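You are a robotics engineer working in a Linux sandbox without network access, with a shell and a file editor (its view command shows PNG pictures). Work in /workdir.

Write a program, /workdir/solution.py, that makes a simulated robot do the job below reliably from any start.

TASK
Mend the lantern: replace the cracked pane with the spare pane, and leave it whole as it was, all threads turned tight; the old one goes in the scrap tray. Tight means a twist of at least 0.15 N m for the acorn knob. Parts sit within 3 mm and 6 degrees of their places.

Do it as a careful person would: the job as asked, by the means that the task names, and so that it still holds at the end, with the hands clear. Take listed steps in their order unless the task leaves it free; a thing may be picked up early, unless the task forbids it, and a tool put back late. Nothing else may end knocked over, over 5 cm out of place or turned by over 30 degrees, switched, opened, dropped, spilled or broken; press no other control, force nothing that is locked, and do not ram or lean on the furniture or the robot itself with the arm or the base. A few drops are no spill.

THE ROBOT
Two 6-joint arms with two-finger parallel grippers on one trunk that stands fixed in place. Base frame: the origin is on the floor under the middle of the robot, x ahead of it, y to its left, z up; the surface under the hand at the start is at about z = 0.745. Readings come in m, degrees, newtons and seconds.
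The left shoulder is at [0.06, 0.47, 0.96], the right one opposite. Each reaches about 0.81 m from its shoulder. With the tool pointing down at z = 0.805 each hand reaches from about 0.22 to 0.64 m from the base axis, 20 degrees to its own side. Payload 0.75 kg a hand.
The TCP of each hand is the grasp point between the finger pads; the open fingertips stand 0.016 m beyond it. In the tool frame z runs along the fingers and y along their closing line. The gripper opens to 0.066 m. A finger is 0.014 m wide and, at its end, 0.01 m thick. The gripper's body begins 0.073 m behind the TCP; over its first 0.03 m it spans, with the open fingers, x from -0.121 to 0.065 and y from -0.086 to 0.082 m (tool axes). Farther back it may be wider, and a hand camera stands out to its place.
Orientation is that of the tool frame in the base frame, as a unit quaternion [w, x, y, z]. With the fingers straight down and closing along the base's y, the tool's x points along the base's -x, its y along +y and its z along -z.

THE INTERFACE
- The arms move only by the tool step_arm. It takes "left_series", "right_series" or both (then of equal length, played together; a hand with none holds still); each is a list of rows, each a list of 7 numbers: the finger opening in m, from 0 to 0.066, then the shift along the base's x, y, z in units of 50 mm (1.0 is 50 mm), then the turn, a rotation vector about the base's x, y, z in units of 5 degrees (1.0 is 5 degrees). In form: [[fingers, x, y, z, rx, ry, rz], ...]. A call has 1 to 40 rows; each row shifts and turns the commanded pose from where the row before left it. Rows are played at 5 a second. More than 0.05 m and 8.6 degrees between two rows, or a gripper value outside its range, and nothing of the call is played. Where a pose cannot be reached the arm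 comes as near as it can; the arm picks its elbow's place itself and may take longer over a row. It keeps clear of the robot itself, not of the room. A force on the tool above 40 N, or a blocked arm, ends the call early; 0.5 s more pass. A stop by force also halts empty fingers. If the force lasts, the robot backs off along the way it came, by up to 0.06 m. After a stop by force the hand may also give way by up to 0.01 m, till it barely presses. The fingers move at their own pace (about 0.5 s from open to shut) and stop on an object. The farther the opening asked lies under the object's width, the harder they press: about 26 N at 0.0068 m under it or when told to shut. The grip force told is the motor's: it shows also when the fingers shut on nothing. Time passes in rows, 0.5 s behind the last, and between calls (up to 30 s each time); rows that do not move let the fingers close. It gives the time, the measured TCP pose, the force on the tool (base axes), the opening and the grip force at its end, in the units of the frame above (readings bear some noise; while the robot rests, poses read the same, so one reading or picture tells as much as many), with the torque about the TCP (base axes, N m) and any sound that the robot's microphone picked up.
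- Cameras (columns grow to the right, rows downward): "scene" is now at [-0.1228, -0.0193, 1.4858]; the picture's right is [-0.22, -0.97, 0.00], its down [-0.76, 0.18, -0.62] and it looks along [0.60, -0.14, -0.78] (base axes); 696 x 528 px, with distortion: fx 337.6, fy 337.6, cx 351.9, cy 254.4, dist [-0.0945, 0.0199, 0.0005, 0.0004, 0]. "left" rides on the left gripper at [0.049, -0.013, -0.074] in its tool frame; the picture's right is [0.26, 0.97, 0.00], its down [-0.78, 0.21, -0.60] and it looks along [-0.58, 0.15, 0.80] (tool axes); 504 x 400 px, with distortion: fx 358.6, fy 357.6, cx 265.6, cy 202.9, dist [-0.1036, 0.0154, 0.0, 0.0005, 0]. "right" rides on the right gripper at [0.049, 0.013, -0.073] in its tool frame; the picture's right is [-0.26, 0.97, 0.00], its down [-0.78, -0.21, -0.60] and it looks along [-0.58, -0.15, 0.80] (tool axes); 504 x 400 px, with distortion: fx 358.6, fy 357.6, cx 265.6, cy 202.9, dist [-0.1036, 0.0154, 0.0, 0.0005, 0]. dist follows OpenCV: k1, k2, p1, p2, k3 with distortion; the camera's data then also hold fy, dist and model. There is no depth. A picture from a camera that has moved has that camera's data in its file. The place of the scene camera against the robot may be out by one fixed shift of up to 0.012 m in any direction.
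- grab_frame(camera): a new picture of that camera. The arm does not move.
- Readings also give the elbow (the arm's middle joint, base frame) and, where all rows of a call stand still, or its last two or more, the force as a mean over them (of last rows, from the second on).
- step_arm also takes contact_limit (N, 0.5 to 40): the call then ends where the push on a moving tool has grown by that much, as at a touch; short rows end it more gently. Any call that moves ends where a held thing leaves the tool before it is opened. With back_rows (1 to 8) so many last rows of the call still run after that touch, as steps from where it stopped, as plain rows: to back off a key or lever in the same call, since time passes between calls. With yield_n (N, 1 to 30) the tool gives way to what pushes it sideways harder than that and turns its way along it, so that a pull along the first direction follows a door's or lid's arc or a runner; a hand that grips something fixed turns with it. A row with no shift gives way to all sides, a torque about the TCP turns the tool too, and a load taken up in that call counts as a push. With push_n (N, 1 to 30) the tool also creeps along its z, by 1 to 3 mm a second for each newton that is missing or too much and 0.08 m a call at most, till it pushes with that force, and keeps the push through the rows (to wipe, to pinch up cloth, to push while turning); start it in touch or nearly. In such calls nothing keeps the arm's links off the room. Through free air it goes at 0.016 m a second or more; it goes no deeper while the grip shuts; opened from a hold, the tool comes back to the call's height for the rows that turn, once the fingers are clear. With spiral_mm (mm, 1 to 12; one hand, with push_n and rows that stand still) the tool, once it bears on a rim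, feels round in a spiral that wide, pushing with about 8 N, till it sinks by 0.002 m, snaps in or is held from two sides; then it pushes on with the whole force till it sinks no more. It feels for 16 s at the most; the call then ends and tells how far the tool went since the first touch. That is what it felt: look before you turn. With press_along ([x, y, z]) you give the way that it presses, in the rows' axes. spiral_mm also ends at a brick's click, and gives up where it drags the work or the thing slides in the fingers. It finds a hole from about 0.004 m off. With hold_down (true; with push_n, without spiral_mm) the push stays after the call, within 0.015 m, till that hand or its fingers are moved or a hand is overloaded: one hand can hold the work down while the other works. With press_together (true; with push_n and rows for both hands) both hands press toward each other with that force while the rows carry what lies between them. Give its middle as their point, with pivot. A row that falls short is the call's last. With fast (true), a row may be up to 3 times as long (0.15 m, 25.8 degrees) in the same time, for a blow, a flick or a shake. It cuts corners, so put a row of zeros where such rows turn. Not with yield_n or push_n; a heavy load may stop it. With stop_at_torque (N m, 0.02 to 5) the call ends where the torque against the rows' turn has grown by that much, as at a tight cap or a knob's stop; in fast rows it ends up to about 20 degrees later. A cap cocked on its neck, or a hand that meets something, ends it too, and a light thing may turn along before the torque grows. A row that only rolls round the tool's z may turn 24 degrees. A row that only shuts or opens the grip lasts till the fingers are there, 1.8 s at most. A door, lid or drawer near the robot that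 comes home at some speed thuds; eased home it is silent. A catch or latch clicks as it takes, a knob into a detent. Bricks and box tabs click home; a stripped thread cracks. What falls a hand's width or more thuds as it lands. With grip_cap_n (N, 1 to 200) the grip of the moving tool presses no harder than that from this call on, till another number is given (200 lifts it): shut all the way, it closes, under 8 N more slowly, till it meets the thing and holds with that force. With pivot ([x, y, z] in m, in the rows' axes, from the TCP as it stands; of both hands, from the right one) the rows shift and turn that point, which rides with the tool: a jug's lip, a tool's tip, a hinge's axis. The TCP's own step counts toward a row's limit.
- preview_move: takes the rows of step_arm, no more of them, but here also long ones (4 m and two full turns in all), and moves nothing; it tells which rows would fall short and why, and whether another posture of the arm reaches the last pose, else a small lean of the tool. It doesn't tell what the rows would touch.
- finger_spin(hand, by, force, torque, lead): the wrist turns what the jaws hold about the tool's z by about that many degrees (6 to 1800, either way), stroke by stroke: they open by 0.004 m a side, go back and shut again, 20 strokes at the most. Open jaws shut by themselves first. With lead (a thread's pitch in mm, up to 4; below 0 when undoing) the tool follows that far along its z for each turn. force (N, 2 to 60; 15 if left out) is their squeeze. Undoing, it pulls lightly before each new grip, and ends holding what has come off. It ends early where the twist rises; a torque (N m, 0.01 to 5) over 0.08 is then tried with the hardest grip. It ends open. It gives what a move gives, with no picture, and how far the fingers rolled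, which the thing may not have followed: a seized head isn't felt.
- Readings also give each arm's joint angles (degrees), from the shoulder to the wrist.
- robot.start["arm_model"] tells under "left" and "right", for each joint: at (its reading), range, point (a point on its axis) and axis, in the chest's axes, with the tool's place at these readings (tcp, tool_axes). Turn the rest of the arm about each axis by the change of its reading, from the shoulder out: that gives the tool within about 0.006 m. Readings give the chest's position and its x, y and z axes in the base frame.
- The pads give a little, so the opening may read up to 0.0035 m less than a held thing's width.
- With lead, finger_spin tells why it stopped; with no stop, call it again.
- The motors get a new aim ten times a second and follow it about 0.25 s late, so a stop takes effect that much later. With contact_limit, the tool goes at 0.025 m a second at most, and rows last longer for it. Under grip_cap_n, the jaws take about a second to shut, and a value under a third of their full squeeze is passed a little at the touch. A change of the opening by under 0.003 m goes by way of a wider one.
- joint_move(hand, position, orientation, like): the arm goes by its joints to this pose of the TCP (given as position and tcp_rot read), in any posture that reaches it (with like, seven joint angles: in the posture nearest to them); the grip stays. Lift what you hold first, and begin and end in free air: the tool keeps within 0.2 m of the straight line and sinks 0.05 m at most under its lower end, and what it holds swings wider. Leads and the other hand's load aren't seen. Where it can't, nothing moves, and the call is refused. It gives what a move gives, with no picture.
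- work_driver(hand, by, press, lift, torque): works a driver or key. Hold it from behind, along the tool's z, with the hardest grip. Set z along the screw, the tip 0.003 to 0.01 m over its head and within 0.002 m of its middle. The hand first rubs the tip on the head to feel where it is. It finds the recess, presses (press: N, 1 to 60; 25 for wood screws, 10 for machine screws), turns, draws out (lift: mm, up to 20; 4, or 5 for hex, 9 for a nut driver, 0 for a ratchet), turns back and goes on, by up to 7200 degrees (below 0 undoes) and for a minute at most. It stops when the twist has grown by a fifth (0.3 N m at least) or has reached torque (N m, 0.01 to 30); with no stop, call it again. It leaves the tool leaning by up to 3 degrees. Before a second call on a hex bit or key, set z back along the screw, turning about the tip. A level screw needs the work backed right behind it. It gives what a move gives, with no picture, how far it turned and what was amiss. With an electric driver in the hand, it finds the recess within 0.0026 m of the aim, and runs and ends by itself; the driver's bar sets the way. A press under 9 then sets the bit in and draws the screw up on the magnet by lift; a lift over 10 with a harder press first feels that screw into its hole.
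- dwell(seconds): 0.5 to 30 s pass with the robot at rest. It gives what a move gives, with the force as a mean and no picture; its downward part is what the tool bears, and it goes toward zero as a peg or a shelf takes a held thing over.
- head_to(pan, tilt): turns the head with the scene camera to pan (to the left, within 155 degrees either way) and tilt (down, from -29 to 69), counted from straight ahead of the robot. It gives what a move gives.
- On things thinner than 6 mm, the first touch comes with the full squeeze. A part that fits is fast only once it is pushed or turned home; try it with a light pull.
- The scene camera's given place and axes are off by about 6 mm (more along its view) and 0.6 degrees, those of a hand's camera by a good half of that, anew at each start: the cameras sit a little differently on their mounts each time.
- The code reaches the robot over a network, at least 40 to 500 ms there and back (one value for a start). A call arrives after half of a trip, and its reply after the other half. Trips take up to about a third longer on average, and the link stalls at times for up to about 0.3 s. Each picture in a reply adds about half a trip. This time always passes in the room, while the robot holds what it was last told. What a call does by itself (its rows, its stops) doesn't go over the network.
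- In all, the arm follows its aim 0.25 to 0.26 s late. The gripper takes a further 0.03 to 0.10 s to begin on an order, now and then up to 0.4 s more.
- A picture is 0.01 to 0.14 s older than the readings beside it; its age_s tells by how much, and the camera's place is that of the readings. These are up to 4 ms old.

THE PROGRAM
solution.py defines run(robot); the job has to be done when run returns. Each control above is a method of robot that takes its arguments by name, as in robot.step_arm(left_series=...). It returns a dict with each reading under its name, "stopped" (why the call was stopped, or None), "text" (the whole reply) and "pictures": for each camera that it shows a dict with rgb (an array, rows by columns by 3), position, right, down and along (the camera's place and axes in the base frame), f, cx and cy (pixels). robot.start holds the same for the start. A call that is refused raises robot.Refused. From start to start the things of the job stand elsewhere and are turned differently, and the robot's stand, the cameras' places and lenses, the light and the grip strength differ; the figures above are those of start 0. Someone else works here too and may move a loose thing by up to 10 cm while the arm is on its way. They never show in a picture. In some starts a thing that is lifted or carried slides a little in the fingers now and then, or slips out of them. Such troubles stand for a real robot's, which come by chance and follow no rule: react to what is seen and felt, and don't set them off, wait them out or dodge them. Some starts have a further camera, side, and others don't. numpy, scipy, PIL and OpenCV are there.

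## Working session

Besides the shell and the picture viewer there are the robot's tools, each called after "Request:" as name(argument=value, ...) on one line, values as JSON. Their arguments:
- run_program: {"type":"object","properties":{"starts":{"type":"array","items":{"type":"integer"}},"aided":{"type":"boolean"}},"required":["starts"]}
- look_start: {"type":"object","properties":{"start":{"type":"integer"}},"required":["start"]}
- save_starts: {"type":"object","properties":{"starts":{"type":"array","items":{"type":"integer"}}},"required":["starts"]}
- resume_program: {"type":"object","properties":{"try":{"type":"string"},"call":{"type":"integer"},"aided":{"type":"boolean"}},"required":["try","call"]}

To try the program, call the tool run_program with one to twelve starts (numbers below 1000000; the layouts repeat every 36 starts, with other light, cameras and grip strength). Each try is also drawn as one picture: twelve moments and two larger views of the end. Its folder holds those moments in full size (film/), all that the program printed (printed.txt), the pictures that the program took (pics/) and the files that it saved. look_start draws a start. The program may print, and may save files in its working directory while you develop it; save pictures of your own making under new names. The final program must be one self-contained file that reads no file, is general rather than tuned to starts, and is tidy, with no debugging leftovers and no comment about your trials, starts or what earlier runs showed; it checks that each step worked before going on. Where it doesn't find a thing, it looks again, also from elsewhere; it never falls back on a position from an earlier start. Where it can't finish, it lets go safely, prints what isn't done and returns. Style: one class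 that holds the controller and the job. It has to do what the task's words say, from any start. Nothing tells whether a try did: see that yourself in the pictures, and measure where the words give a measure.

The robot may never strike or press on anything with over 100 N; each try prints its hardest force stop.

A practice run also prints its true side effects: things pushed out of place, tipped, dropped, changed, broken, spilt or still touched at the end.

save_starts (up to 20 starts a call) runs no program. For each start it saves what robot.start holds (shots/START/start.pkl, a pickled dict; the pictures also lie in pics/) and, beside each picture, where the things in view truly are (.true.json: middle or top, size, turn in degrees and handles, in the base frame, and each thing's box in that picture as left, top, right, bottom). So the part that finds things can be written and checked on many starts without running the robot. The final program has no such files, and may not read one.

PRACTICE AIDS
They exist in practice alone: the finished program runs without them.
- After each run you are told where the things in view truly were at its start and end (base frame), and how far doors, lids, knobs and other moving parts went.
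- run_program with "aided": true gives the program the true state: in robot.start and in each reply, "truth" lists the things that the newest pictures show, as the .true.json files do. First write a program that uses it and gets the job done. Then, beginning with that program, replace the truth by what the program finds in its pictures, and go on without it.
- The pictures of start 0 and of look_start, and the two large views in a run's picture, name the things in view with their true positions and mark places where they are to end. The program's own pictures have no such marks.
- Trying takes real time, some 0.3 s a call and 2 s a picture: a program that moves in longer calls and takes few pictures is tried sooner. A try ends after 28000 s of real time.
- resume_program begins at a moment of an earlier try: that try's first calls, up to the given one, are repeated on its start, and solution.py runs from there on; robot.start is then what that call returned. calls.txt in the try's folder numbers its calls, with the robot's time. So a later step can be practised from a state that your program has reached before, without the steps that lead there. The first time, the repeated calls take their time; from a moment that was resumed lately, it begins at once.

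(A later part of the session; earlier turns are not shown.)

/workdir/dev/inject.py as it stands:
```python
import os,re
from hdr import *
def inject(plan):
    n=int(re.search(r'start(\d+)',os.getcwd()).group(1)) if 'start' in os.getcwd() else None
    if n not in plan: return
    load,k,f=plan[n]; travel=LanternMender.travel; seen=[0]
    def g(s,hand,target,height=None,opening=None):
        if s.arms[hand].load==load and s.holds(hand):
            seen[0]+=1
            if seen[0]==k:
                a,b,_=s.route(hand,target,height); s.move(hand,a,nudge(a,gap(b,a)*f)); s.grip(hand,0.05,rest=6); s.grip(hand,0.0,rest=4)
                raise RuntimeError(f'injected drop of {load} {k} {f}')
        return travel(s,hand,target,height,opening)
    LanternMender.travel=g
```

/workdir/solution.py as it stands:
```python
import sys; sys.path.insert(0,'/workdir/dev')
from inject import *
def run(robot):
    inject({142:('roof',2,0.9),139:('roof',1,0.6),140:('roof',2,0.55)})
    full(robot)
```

Request:
run_program(starts=[113,114,115,116,117,118,119,120,121,139,140,142])

```text
start 113: the program ran to its end; ended at 1208 s after 637 calls; force stops 0; side effects: none; picture: runs/055_start113/film.png
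truly, at the start (base frame, m): lantern frame middle [0.4, 0.058, 0.838], turned -143.0 degrees; spare pane middle [0.494, -0.122, 0.8], turned -95.0 degrees; yellow pane middle [0.368, 0.034, 0.814], turned -53.0 degrees; blue pane middle [0.431, 0.081, 0.814], turned 127.0 degrees; toadstool roof middle [0.4, 0.058, 0.887], turned -143.0 degrees; acorn knob middle [0.4, 0.058, 0.928], turned -143.0 degrees; cracked pane middle [0.376, 0.089, 0.814], turned -143.0 degrees; scrap tray top [0.367, -0.175, 0.758], turned -95.0 degrees; scrap tray middle [0.367, -0.175, 0.763], turned -95.0 degrees; lantern project board middle [0.469, -0.004, 0.756], turned -95.0 degrees; folded green t-shirt middle [0.457, 0.455, 0.776], turned -89.0 degrees; folded green t-shirt middle [0.467, 0.459, 0.755], turned -91.0 degrees
truly, at the end (base frame, m): lantern frame middle [0.396, 0.06, 0.838], turned -142.0 degrees; spare pane middle [0.372, 0.091, 0.814], turned -143.0 degrees; yellow pane middle [0.365, 0.036, 0.814], turned -53.0 degrees; blue pane middle [0.427, 0.084, 0.814], turned 128.0 degrees; toadstool roof middle [0.395, 0.06, 0.887], turned -142.0 degrees; acorn knob middle [0.396, 0.06, 0.928], turned 95.0 degrees; cracked pane middle [0.355, -0.165, 0.759], turned -95.0 degrees; scrap tray top [0.367, -0.175, 0.758], turned -95.0 degrees; scrap tray middle [0.367, -0.175, 0.763], turned -95.0 degrees; folded green t-shirt middle [0.457, 0.455, 0.776], turned -89.0 degrees; purple t-shirt middle [0.481, -0.488, 0.783]; folded green t-shirt middle [0.467, 0.459, 0.755], turned -91.0 degrees; laundry tray middle [0.477, -0.48, 0.772], turned -90.0 degrees

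start 114: the program ran to its end; ended at 1049 s after 577 calls; force stops 0; side effects: none; picture: runs/055_start114/film.png
truly, at the start (base frame, m): lantern frame middle [0.387, 0.032, 0.838], turned -83.0 degrees; spare pane middle [0.501, -0.101, 0.8], turned -87.0 degrees; yellow pane middle [0.392, -0.007, 0.814], turned 7.0 degrees; toadstool roof middle [0.387, 0.032, 0.887], turned -83.0 degrees; acorn knob middle [0.387, 0.032, 0.928], turned -83.0 degrees; cracked pane middle [0.348, 0.027, 0.814], turned -83.0 degrees; scrap tray top [0.383, -0.172, 0.758], turned -87.0 degrees; scrap tray middle [0.383, -0.172, 0.763], turned -87.0 degrees; lantern project board middle [0.459, 0.012, 0.756], turned -87.0 degrees; folded green t-shirt middle [0.457, 0.455, 0.776], turned -89.0 degrees
truly, at the end (base frame, m): lantern frame middle [0.393, 0.027, 0.838], turned -84.0 degrees; spare pane middle [0.354, 0.023, 0.814], turned -85.0 degrees; toadstool roof middle [0.392, 0.028, 0.887], turned -84.0 degrees; acorn knob middle [0.393, 0.027, 0.928], turned 178.0 degrees; cracked pane middle [0.372, -0.176, 0.759], turned -90.0 degrees; scrap tray top [0.383, -0.171, 0.758], turned -87.0 degrees; folded green t-shirt middle [0.457, 0.455, 0.776], turned -89.0 degrees; scrap tray middle [0.383, -0.171, 0.763], turned -87.0 degrees; purple t-shirt middle [0.481, -0.488, 0.783]; folded green t-shirt middle [0.467, 0.459, 0.755], turned -91.0 degrees; laundry tray middle [0.477, -0.48, 0.772], turned -90.0 degrees; sign letter a middle [0.337, 0.647, 0.751], turned -70.0 degrees; half moon middle [0.422, 0.653, 0.751], turned -65.0 degrees

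start 115: the program ran to its end; ended at 898 s after 585 calls; force stops 0; side effects: none; picture: runs/055_start115/film.png
truly, at the start (base frame, m): lantern frame middle [0.43, 0.029, 0.838], turned -56.0 degrees; spare pane middle [0.556, -0.107, 0.8], turned -86.0 degrees; blue pane middle [0.408, 0.062, 0.814], turned -146.0 degrees; toadstool roof middle [0.43, 0.029, 0.887], turned -56.0 degrees; acorn knob middle [0.43, 0.029, 0.928], turned -56.0 degrees; cracked pane middle [0.398, 0.008, 0.814], turned -56.0 degrees; scrap tray top [0.44, -0.181, 0.758], turned -86.0 degrees; scrap tray middle [0.44, -0.181, 0.763], turned -86.0 degrees; lantern project board middle [0.511, 0.005, 0.756], turned -86.0 degrees
truly, at the end (base frame, m): lantern frame middle [0.438, 0.029, 0.838], turned -57.0 degrees; spare pane middle [0.406, 0.009, 0.814], turned -57.0 degrees; blue pane middle [0.417, 0.062, 0.814], turned -147.0 degrees; toadstool roof middle [0.438, 0.029, 0.887], turned -56.0 degrees; acorn knob middle [0.438, 0.029, 0.928], turned 160.0 degrees; cracked pane middle [0.432, -0.186, 0.759], turned -89.0 degrees; scrap tray top [0.439, -0.181, 0.758], turned -86.0 degrees; scrap tray middle [0.439, -0.181, 0.763], turned -86.0 degrees; folded green t-shirt middle [0.507, 0.456, 0.776], turned -89.0 degrees; purple t-shirt middle [0.531, -0.488, 0.783]; folded green t-shirt middle [0.517, 0.46, 0.755], turned -91.0 degrees; laundry tray middle [0.527, -0.48, 0.772], turned -90.0 degrees; sign letter a middle [0.387, 0.647, 0.751], turned -70.0 degrees

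start 116: the program ran to its end; ended at 967 s after 601 calls; force stops 0; side effects: none; picture: runs/055_start116/film.png
truly, at the start (base frame, m): lantern frame middle [0.419, 0.02, 0.838], turned -108.0 degrees; spare pane middle [0.491, -0.198, 0.8], turned -88.0 degrees; yellow pane middle [0.406, -0.017, 0.814], turned -18.0 degrees; blue pane middle [0.431, 0.057, 0.814], turned 162.0 degrees; toadstool roof middle [0.419, 0.02, 0.887], turned -108.0 degrees; acorn knob middle [0.419, 0.02, 0.928], turned -108.0 degrees; cracked pane middle [0.382, 0.032, 0.814], turned -108.0 degrees; scrap tray top [0.372, -0.268, 0.758], turned -88.0 degrees; folded green t-shirt middle [0.457, 0.355, 0.776], turned -89.0 degrees; folded green t-shirt middle [0.467, 0.359, 0.755], turned -91.0 degrees; scrap tray middle [0.372, -0.268, 0.763], turned -88.0 degrees; lantern project board middle [0.45, -0.085, 0.756], turned -88.0 degrees; sign letter a middle [0.337, 0.547, 0.751], turned -70.0 degrees
truly, at the end (base frame, m): lantern frame middle [0.425, 0.02, 0.838], turned -110.0 degrees; spare pane middle [0.388, 0.033, 0.814], turned -110.0 degrees; blue pane middle [0.438, 0.057, 0.814], turned 160.0 degrees; toadstool roof middle [0.424, 0.02, 0.887], turned -110.0 degrees; acorn knob middle [0.425, 0.02, 0.928], turned 76.0 degrees; cracked pane middle [0.367, -0.281, 0.759], turned 167.0 degrees; scrap tray top [0.372, -0.267, 0.758], turned -88.0 degrees; scrap tray middle [0.372, -0.267, 0.763], turned -88.0 degrees; folded green t-shirt middle [0.457, 0.355, 0.776], turned -89.0 degrees; folded green t-shirt middle [0.467, 0.359, 0.755], turned -91.0 degrees; sign letter a middle [0.337, 0.547, 0.751], turned -70.0 degrees; half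 moon middle [0.422, 0.553, 0.751], turned -65.0 degrees; lantern project board middle [0.45, -0.084, 0.756], turned -88.0 degrees; purple t-shirt middle [0.481, -0.588, 0.783]; laundry tray middle [0.477, -0.58, 0.772], turned -90.0 degrees; sign letter i middle [0.512, 0.58, 0.751], turned -55.0 degrees

start 117: the program ran to its end; ended at 928 s after 600 calls; force stops 0; side effects: none; picture: runs/055_start117/film.png
truly, at the start (base frame, m): lantern frame middle [0.411, 0.006, 0.838], turned -120.0 degrees; spare pane middle [0.502, -0.145, 0.8], turned -87.0 degrees; yellow pane middle [0.391, -0.028, 0.814], turned -30.0 degrees; blue pane middle [0.43, 0.04, 0.814], turned 150.0 degrees; toadstool roof middle [0.411, 0.006, 0.887], turned -120.0 degrees; acorn knob middle [0.411, 0.006, 0.928], turned -120.0 degrees; cracked pane middle [0.377, 0.026, 0.814], turned -120.0 degrees; scrap tray top [0.384, -0.216, 0.758], turned -87.0 degrees; scrap tray middle [0.384, -0.216, 0.763], turned -87.0 degrees; lantern project board middle [0.46, -0.032, 0.756], turned -87.0 degrees
truly, at the end (base frame, m): lantern frame middle [0.412, 0.0, 0.838], turned -119.0 degrees; spare pane middle [0.377, 0.019, 0.814], turned -119.0 degrees; blue pane middle [0.431, 0.034, 0.814], turned 151.0 degrees; toadstool roof middle [0.411, 0.0, 0.887], turned -119.0 degrees; acorn knob middle [0.412, 0.0, 0.928], turned 129.0 degrees; cracked pane middle [0.372, -0.213, 0.759], turned -92.0 degrees; scrap tray top [0.383, -0.215, 0.758], turned -87.0 degrees; scrap tray middle [0.383, -0.215, 0.763], turned -87.0 degrees; folded green t-shirt middle [0.457, 0.405, 0.776], turned -89.0 degrees; folded green t-shirt middle [0.467, 0.409, 0.755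], turned -91.0 degrees; purple t-shirt middle [0.481, -0.538, 0.783]; laundry tray middle [0.477, -0.53, 0.772], turned -90.0 degrees; lantern project board middle [0.459, -0.031, 0.756], turned -87.0 degrees

start 118: the program ran to its end; ended at 913 s after 554 calls; force stops 0; side effects: none; picture: runs/055_start118/film.png
truly, at the start (base frame, m): lantern frame middle [0.402, 0.143, 0.838], turned -96.0 degrees; spare pane middle [0.452, -0.08, 0.8], turned -90.0 degrees; yellow pane middle [0.398, 0.105, 0.814], turned -6.0 degrees; green pane middle [0.441, 0.139, 0.814], turned 84.0 degrees; blue pane middle [0.406, 0.182, 0.814], turned 174.0 degrees; toadstool roof middle [0.402, 0.143, 0.887], turned -96.0 degrees; acorn knob middle [0.402, 0.143, 0.928], turned -96.0 degrees; cracked pane middle [0.363, 0.148, 0.814], turned -96.0 degrees; scrap tray top [0.33, -0.146, 0.758], turned -90.0 degrees; scrap tray middle [0.33, -0.146, 0.763], turned -90.0 degrees; folded green t-shirt middle [0.407, 0.455, 0.776], turned -89.0 degrees; lantern project board middle [0.414, 0.035, 0.756], turned -90.0 degrees; folded green t-shirt middle [0.417, 0.46, 0.755], turned -91.0 degrees
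truly, at the end (base frame, m): lantern frame middle [0.406, 0.145, 0.838], turned -94.0 degrees; spare pane middle [0.367, 0.147, 0.814], turned -94.0 degrees; green pane middle [0.445, 0.142, 0.814], turned 86.0 degrees; blue pane middle [0.409, 0.184, 0.814], turned 176.0 degrees; toadstool roof middle [0.406, 0.144, 0.887], turned -94.0 degrees; acorn knob middle [0.406, 0.145, 0.928], turned 119.0 degrees; cracked pane middle [0.328, -0.165, 0.759], turned -174.0 degrees; scrap tray top [0.33, -0.145, 0.758], turned -90.0 degrees; folded green t-shirt middle [0.407, 0.455, 0.776], turned -89.0 degrees; purple t-shirt middle [0.431, -0.488, 0.783]; folded green t-shirt middle [0.417, 0.46, 0.755], turned -91.0 degrees; scrap tray middle [0.33, -0.145, 0.763], turned -90.0 degrees; laundry tray middle [0.427, -0.48, 0.772], turned -90.0 degrees; half moon middle [0.372, 0.653, 0.751], turned -65.0 degrees; lantern project board middle [0.413, 0.036, 0.756], turned -90.0 degrees

start 119: the program ran to its end; ended at 883 s after 569 calls; force stops 0; side effects: none; picture: runs/055_start119/film.png
truly, at the start (base frame, m): lantern frame middle [0.357, 0.031, 0.838], turned -51.0 degrees; spare pane middle [0.44, -0.167, 0.8], turned -88.0 degrees; green pane middle [0.387, 0.056, 0.814], turned 129.0 degrees; blue pane middle [0.332, 0.062, 0.814], turned -141.0 degrees; toadstool roof middle [0.357, 0.031, 0.887], turned -51.0 degrees; acorn knob middle [0.357, 0.031, 0.928], turned -51.0 degrees; cracked pane middle [0.326, 0.007, 0.814], turned -51.0 degrees; scrap tray top [0.32, -0.236, 0.758], turned -88.0 degrees; scrap tray middle [0.32, -0.236, 0.763], turned -88.0 degrees; lantern project board middle [0.4, -0.054, 0.756],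 turned -88.0 degrees; folded green t-shirt middle [0.407, 0.405, 0.776], turned -89.0 degrees; folded green t-shirt middle [0.417, 0.409, 0.755], turned -91.0 degrees
truly, at the end (base frame, m): lantern frame middle [0.36, 0.03, 0.838], turned -52.0 degrees; spare pane middle [0.329, 0.007, 0.814], turned -52.0 degrees; green pane middle [0.39, 0.055, 0.814], turned 127.0 degrees; blue pane middle [0.336, 0.062, 0.814], turned -142.0 degrees; toadstool roof middle [0.359, 0.03, 0.887], turned -52.0 degrees; acorn knob middle [0.36, 0.03, 0.928], turned 152.0 degrees; cracked pane middle [0.308, -0.236, 0.759], turned -90.0 degrees; scrap tray top [0.32, -0.235, 0.758], turned -88.0 degrees; scrap tray middle [0.32, -0.235, 0.763], turned -88.0 degrees; purple t-shirt middle [0.431, -0.538, 0.783]; laundry tray middle [0.427, -0.53, 0.772], turned -90.0 degrees; lantern project board middle [0.4, -0.053, 0.756], turned -88.0 degrees

start 120: the program ran to its end; ended at 1076 s after 706 calls; force stops 0; side effects: none; picture: runs/055_start120/film.png
truly, at the start (base frame, m): lantern frame middle [0.347, 0.011, 0.838], turned -97.0 degrees; spare pane middle [0.446, -0.101, 0.8], turned -93.0 degrees; toadstool roof middle [0.347, 0.011, 0.887], turned -97.0 degrees; acorn knob middle [0.347, 0.011, 0.928], turned -97.0 degrees; cracked pane middle [0.308, 0.016, 0.814], turned -97.0 degrees; scrap tray top [0.321, -0.159, 0.758], turned -93.0 degrees; scrap tray middle [0.321, -0.159, 0.763], turned -93.0 degrees; lantern project board middle [0.416, 0.016, 0.756], turned -93.0 degrees; lantern leaflet middle [0.709, -0.26, 0.878], turned -90.0 degrees; purple t-shirt middle [0.431, -0.488, 0.783]; laundry tray middle [0.427, -0.48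, 0.772], turned -90.0 degrees; folded green t-shirt middle [0.407, 0.455, 0.776], turned -89.0 degrees; folded green t-shirt middle [0.417, 0.46, 0.755], turned -91.0 degrees
truly, at the end (base frame, m): lantern frame middle [0.35, 0.009, 0.838], turned -103.0 degrees; spare pane middle [0.312, 0.018, 0.814], turned -103.0 degrees; toadstool roof middle [0.349, 0.009, 0.887], turned -103.0 degrees; acorn knob middle [0.35, 0.009, 0.928], turned 157.0 degrees; cracked pane middle [0.309, -0.159, 0.759], turned -93.0 degrees; scrap tray top [0.321, -0.159, 0.758], turned -93.0 degrees; folded green t-shirt middle [0.407, 0.455, 0.776], turned -89.0 degrees; purple t-shirt middle [0.431, -0.488, 0.783]; scrap tray middle [0.321, -0.159, 0.763], turned -93.0 degrees; folded green t-shirt middle [0.417, 0.46, 0.755], turned -91.0 degrees; laundry tray middle [0.427, -0.48, 0.772], turned -90.0 degrees

start 121: the program ran to its end; ended at 1061 s after 625 calls; force stops 0; side effects: none; picture: runs/055_start121/film.png
truly, at the start (base frame, m): lantern frame middle [0.431, 0.054, 0.838], turned -84.0 degrees; spare pane middle [0.501, -0.158, 0.8], turned -92.0 degrees; blue pane middle [0.427, 0.093, 0.814], turned -174.0 degrees; toadstool roof middle [0.431, 0.054, 0.887], turned -84.0 degrees; acorn knob middle [0.431, 0.054, 0.928], turned -84.0 degrees; cracked pane middle [0.392, 0.05, 0.814], turned -84.0 degrees; scrap tray top [0.378, -0.219, 0.758], turned -92.0 degrees; lantern project board middle [0.469, -0.042, 0.756], turned -92.0 degrees; scrap tray middle [0.378, -0.219, 0.763], turned -92.0 degrees; folded green t-shirt middle [0.457, 0.405, 0.776], turned -89.0 degrees; folded green t-shirt middle [0.467, 0.409, 0.755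], turned -91.0 degrees
truly, at the end (base frame, m): lantern frame middle [0.432, 0.056, 0.838], turned -80.0 degrees; spare pane middle [0.393, 0.048, 0.814], turned -80.0 degrees; blue pane middle [0.425, 0.094, 0.814], turned -170.0 degrees; toadstool roof middle [0.432, 0.055, 0.887], turned -80.0 degrees; acorn knob middle [0.432, 0.056, 0.928], turned 156.0 degrees; cracked pane middle [0.364, -0.219, 0.759], turned -92.0 degrees; scrap tray top [0.377, -0.219, 0.758], turned -92.0 degrees; scrap tray middle [0.377, -0.219, 0.763], turned -92.0 degrees; folded green t-shirt middle [0.457, 0.405, 0.776], turned -89.0 degrees; folded green t-shirt middle [0.467, 0.409, 0.755], turned -91.0 degrees; purple t-shirt middle [0.481, -0.538, 0.783]; laundry tray middle [0.477, -0.53, 0.772], turned -90.0 degrees; lantern project board middle [0.468, -0.042, 0.756], turned -92.0 degrees

start 139: the program ran to its end; ended at 1148 s after 622 calls; force stops 0; side effects: none; picture: runs/055_start139/film.png
truly, at the start (base frame, m): lantern frame middle [0.455, 0.079, 0.838], turned -83.0 degrees; spare pane middle [0.493, -0.141, 0.8], turned -95.0 degrees; blue pane middle [0.451, 0.118, 0.814], turned -173.0 degrees; toadstool roof middle [0.455, 0.079, 0.887], turned -83.0 degrees; acorn knob middle [0.455, 0.079, 0.928], turned -83.0 degrees; cracked pane middle [0.417, 0.074, 0.814], turned -83.0 degrees; scrap tray top [0.366, -0.195, 0.758], turned -95.0 degrees; scrap tray middle [0.366, -0.195, 0.763], turned -95.0 degrees; lantern project board middle [0.466, -0.023, 0.756], turned -95.0 degrees
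truly, at the end (base frame, m): lantern frame middle [0.459, 0.078, 0.838], turned -87.0 degrees; spare pane middle [0.42, 0.076, 0.814], turned -87.0 degrees; blue pane middle [0.457, 0.117, 0.814], turned -177.0 degrees; toadstool roof middle [0.459, 0.077, 0.887], turned -87.0 degrees; acorn knob middle [0.459, 0.078, 0.928], turned 126.0 degrees; cracked pane middle [0.364, -0.207, 0.759], turned -179.0 degrees; scrap tray top [0.366, -0.195, 0.758], turned -95.0 degrees; scrap tray middle [0.366, -0.195, 0.763], turned -95.0 degrees; folded green t-shirt middle [0.457, 0.405, 0.776], turned -89.0 degrees; folded green t-shirt middle [0.467, 0.409, 0.755], turned -91.0 degrees; purple t-shirt middle [0.481, -0.538, 0.783]; laundry tray middle [0.477, -0.53, 0.772], turned -90.0 degrees; sign letter a middle [0.337, 0.597, 0.751], turned -70.0 degrees; half moon middle [0.422, 0.603, 0.751], turned -65.0 degrees; lantern project board middle [0.466, -0.023, 0.756], turned -95.0 degrees

start 140: the program ran to its end; ended at 1206 s after 664 calls; force stops 0; side effects: none; picture: runs/055_start140/film.png
truly, at the start (base frame, m): lantern frame middle [0.435, 0.092, 0.838], turned -133.0 degrees; spare pane middle [0.479, -0.133, 0.8], turned -90.0 degrees; yellow pane middle [0.408, 0.064, 0.814], turned -43.0 degrees; blue pane middle [0.461, 0.121, 0.814], turned 137.0 degrees; toadstool roof middle [0.435, 0.092, 0.887], turned -133.0 degrees; acorn knob middle [0.435, 0.092, 0.928], turned -133.0 degrees; cracked pane middle [0.406, 0.119, 0.814], turned -133.0 degrees; scrap tray top [0.357, -0.197, 0.758], turned -90.0 degrees; scrap tray middle [0.357, -0.197, 0.763], turned -90.0 degrees; lantern project board middle [0.443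, -0.018, 0.756], turned -90.0 degrees; folded green t-shirt middle [0.457, 0.405, 0.776], turned -89.0 degrees; folded green t-shirt middle [0.467, 0.409, 0.755], turned -91.0 degrees
truly, at the end (base frame, m): lantern frame middle [0.437, 0.091, 0.838], turned -133.0 degrees; spare pane middle [0.409, 0.117, 0.814], turned -134.0 degrees; blue pane middle [0.464, 0.119, 0.814], turned 137.0 degrees; toadstool roof middle [0.437, 0.091, 0.887], turned -133.0 degrees; acorn knob middle [0.437, 0.091, 0.928], turned 78.0 degrees; cracked pane middle [0.35, -0.214, 0.759], turned 164.0 degrees; scrap tray top [0.356, -0.197, 0.758], turned -90.0 degrees; scrap tray middle [0.356, -0.197, 0.763], turned -90.0 degrees; folded green t-shirt middle [0.457, 0.405, 0.776], turned -89.0 degrees; folded green t-shirt middle [0.467, 0.409, 0.755], turned -91.0 degrees; purple t-shirt middle [0.481, -0.538, 0.783]; laundry tray middle [0.477, -0.53, 0.772], turned -90.0 degrees; sign letter a middle [0.337, 0.597, 0.751], turned -70.0 degrees; half moon middle [0.422, 0.603, 0.751], turned -65.0 degrees; lantern project board middle [0.442, -0.017, 0.756], turned -90.0 degrees

start 142: the program ran to its end; ended at 1004 s after 564 calls; force stops 0; side effects: none; picture: runs/055_start142/film.png
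truly, at the start (base frame, m): lantern frame middle [0.417, 0.099, 0.838], turned -139.0 degrees; spare pane middle [0.498, -0.145, 0.8], turned -93.0 degrees; yellow pane middle [0.387, 0.073, 0.814], turned -49.0 degrees; green pane middle [0.442, 0.069, 0.814], turned 41.0 degrees; blue pane middle [0.446, 0.124, 0.814], turned 131.0 degrees; toadstool roof middle [0.417, 0.099, 0.887], turned -139.0 degrees; acorn knob middle [0.417, 0.099, 0.928], turned -139.0 degrees; cracked pane middle [0.391, 0.128, 0.814], turned -139.0 degrees; scrap tray top [0.373, -0.203, 0.758], turned -93.0 degrees; scrap tray middle [0.373, -0.203, 0.763], turned -93.0 degrees; lantern project board middle [0.468, -0.028, 0.756], turned -93.0 degrees; folded green t-shirt middle [0.457, 0.405, 0.776], turned -89.0 degrees; folded green t-shirt middle [0.467, 0.409, 0.755], turned -91.0 degrees
truly, at the end (base frame, m): lantern frame middle [0.387, 0.041, 0.838], turned -118.0 degrees; spare pane middle [0.352, 0.06, 0.814], turned -119.0 degrees; yellow pane middle [0.369, 0.007, 0.814], turned -28.0 degrees; green pane middle [0.422, 0.023, 0.814], turned 62.0 degrees; blue pane middle [0.406, 0.076, 0.814], turned 152.0 degrees; candle sleeve middle [0.387, 0.041, 0.798], turned -118.0 degrees; toadstool roof middle [0.497, 0.246, 0.782], turned 57.0 degrees; acorn knob middle [0.365, 0.228, 0.77], turned 135.0 degrees; cracked pane middle [0.366, -0.217, 0.759], turned 162.0 degrees; scrap tray top [0.373, -0.203, 0.758], turned -93.0 degrees; folded green t-shirt middle [0.457, 0.406, 0.776], turned -89.0 degrees; scrap tray middle [0.373, -0.203, 0.763], turned -93.0 degrees; folded green t-shirt middle [0.467, 0.41, 0.755], turned -91.0 degrees; purple t-shirt middle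 [0.481, -0.538, 0.783]; laundry tray middle [0.477, -0.53, 0.772], turned -90.0 degrees; sign letter a middle [0.337, 0.597, 0.751], turned -70.0 degrees
```

```bash
cd /workdir; dev/fin 055 | grep -v '^ *$' | cut -c1-200
```

```text
--- 055_start113 ['The lantern is mended.']
fit_roof #350 RuntimeError('the roof has moved @ approach_roof < take_roof < fit_roof 
--- 055_start114 ['The lantern is mended.']
--- 055_start115 ['The lantern is mended.']
--- 055_start116 ['The lantern is mended.']
--- 055_start117 ['The lantern is mended.']
--- 055_start118 ['The lantern is mended.']
--- 055_start119 ['The lantern is mended.']
--- 055_start120 ['The lantern is mended.']
fit_knob #448 RuntimeError('the knob has moved @ take_knob < fit_knob 
--- 055_start121 ['The lantern is mended.']
return_lantern #586 RuntimeError('the held thing left the tool @ play < edge < align < settle < stand_lantern < carry_lant 
--- 055_start139 ['The lantern is mended.']
remove_roof #222 RuntimeError('injected drop of roof 1 0.6 @ g < put_roof < remove_roof 
--- 055_start140 ['The lantern is mended.']
fit_roof #385 RuntimeError('injected drop of roof 2 0.55 @ g < fit_roof 
--- 055_start142 ['Not done: put the roof back on; screw the knob on tight; put the lantern back where it stood']
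fit_roof #397 RuntimeError('injected drop of roof 2 0.9 @ g < fit_roof 
take_stock #430 RuntimeError('the roof was not found @ find_lantern < take_stock 
take_stock #462 RuntimeError('the roof was not found @ find_lantern < take_stock 
take_stock #494 RuntimeError('the roof was not found @ find_lantern < take_stock 
take_stock #526 RuntimeError('the roof was not found @ find_lantern < take_stock 
take_stock #558 RuntimeError('the roof was not found @ find_lantern < take_stock 
```

View /workdir/runs/055_start142/film.png

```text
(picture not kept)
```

```bash
cd /workdir; cp dev/sol.py solution.py; grep -n "open(\|import \|print(" solution.py; sed -n 1,60p solution.py
```

```text
8:import itertools
9:from types import SimpleNamespace
11:import cv2
12:import numpy as np
13:from scipy.ndimage import gaussian_filter1d
14:from scipy.optimize import least_squares
15:from scipy.spatial import ConvexHull
16:from scipy.spatial.transform import Rotation
1786:                print(f"{step.__name__.replace('_', ' ')}: {trouble}")
1813:        print("Not done: " + "; ".join(self.undone) if self.undone else "The lantern is mended.")
"""Mends the toadstool lantern: knob and roof off, cracked pane to the scrap tray, spare pane in, roof on, knob tight.

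The left hand works the knob and the roof, the right hand the panes, and each watches the other with its camera.
Parts are located by fitting their shapes to the pictures. The arms are first calibrated on the dots of the roof.
Poses are 4 x 4 matrices in the base frame; lengths are in m and angles in degrees, joint angles in radians.
A step that fails raises RuntimeError; the robot then looks for everything anew and tries the step again.
"""
import itertools
from types import SimpleNamespace

import cv2
import numpy as np
from scipy.ndimage import gaussian_filter1d
from scipy.optimize import least_squares
from scipy.spatial import ConvexHull
from scipy.spatial.transform import Rotation

MM_DEG = np.r_[[0.001] * 3, [np.pi / 180] * 3]

# The bench: its heights, and the height at which the tool passes over everything with each load
TABLE_Z = 0.745
BOARD_Z = 0.754
CLEAR_Z = {None: 0.99, "knob": 0.972, "lantern": 0.96, "roof": 1.015, "pane": 1.03}

# The arms
HANDS = ("left", "right")
OPEN = 0.066
TRUNK_X = 0.12  # the tool stays ahead of this
JOINTS = [0, 1, 3, 4, 5, 6]  # the readings that belong to moving joints
LIMIT_MARGINS = np.radians([[3, -3], [3, -3], [3, -3], [3, -3], [114, -3], [3, -3]])  # the wide one keeps the wrist bent one way
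WRIST = 0.2  # from the wrist to the TCP
FULL_STRETCH, EASY_STRETCH = 0.598, 0.587  # from the shoulder to the wrist
SLACK = np.radians([0.15, 0.7, 0.25, 0.2, 0.2, 0.2])  # how far friction lets each joint trail its aim
SAG = np.array([0, 0.041, 0.023, 0.05, 0.025, 0])  # radians for each metre of lever
STIFFNESS = np.array([43, 265, 227, 10.4, 37, 10.4])  # N m for each radian
BETWEEN_FINGERS, PAST_PANE = (0, -0.15, 1), (-0.4, -0.33, 1)  # free lines of sight of a hand's camera
HAND_BALLS = np.array([  # the hand's bulk in the tool frame: x, y, z, radius
    [0, -0.06, -0.095, 0.028], [0, 0.06, -0.095, 0.028], [0, 0, -0.1, 0.035], [0, 0, -0.16, 0.04], [-0.05, 0, -0.11, 0.025],
    [-0.095, 0, -0.12, 0.03], [0.049, 0, -0.085, 0.02], [0, -0.035, -0.045, 0.022], [0, 0.035, -0.045, 0.022]])
FINGER_EDGES = [  # as the hand's camera sees them: two ends in mm, the stretch between them that is used, its number of points
    ((14.6, 15.55, -15.8), (8.2, 2.19, 15.2), 0.0, 0.92, 14),
    ((8.2, -0.1, 15.2), (-1.5, -0.1, 15.2), 0.25, 0.8, 6),
    ((-1.5, -0.1, 15.2), (-18.0, 4.54, -30.8), 0.06, 1.0, 16)]


# Poses and kinematics

def unit(v):
    return np.asarray(v, float) / np.linalg.norm(v, axis=-1, keepdims=True)


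def rot(vector):
    """The rotation matrix of a rotation vector."""
    return cv2.Rodrigues(np.array(vector, float))[0]


def rotvec(matrix):
    """The rotation vector of a matrix or a pose."""
    return Rotation.from_matrix(matrix[:3, :3]).as_rotvec()
```

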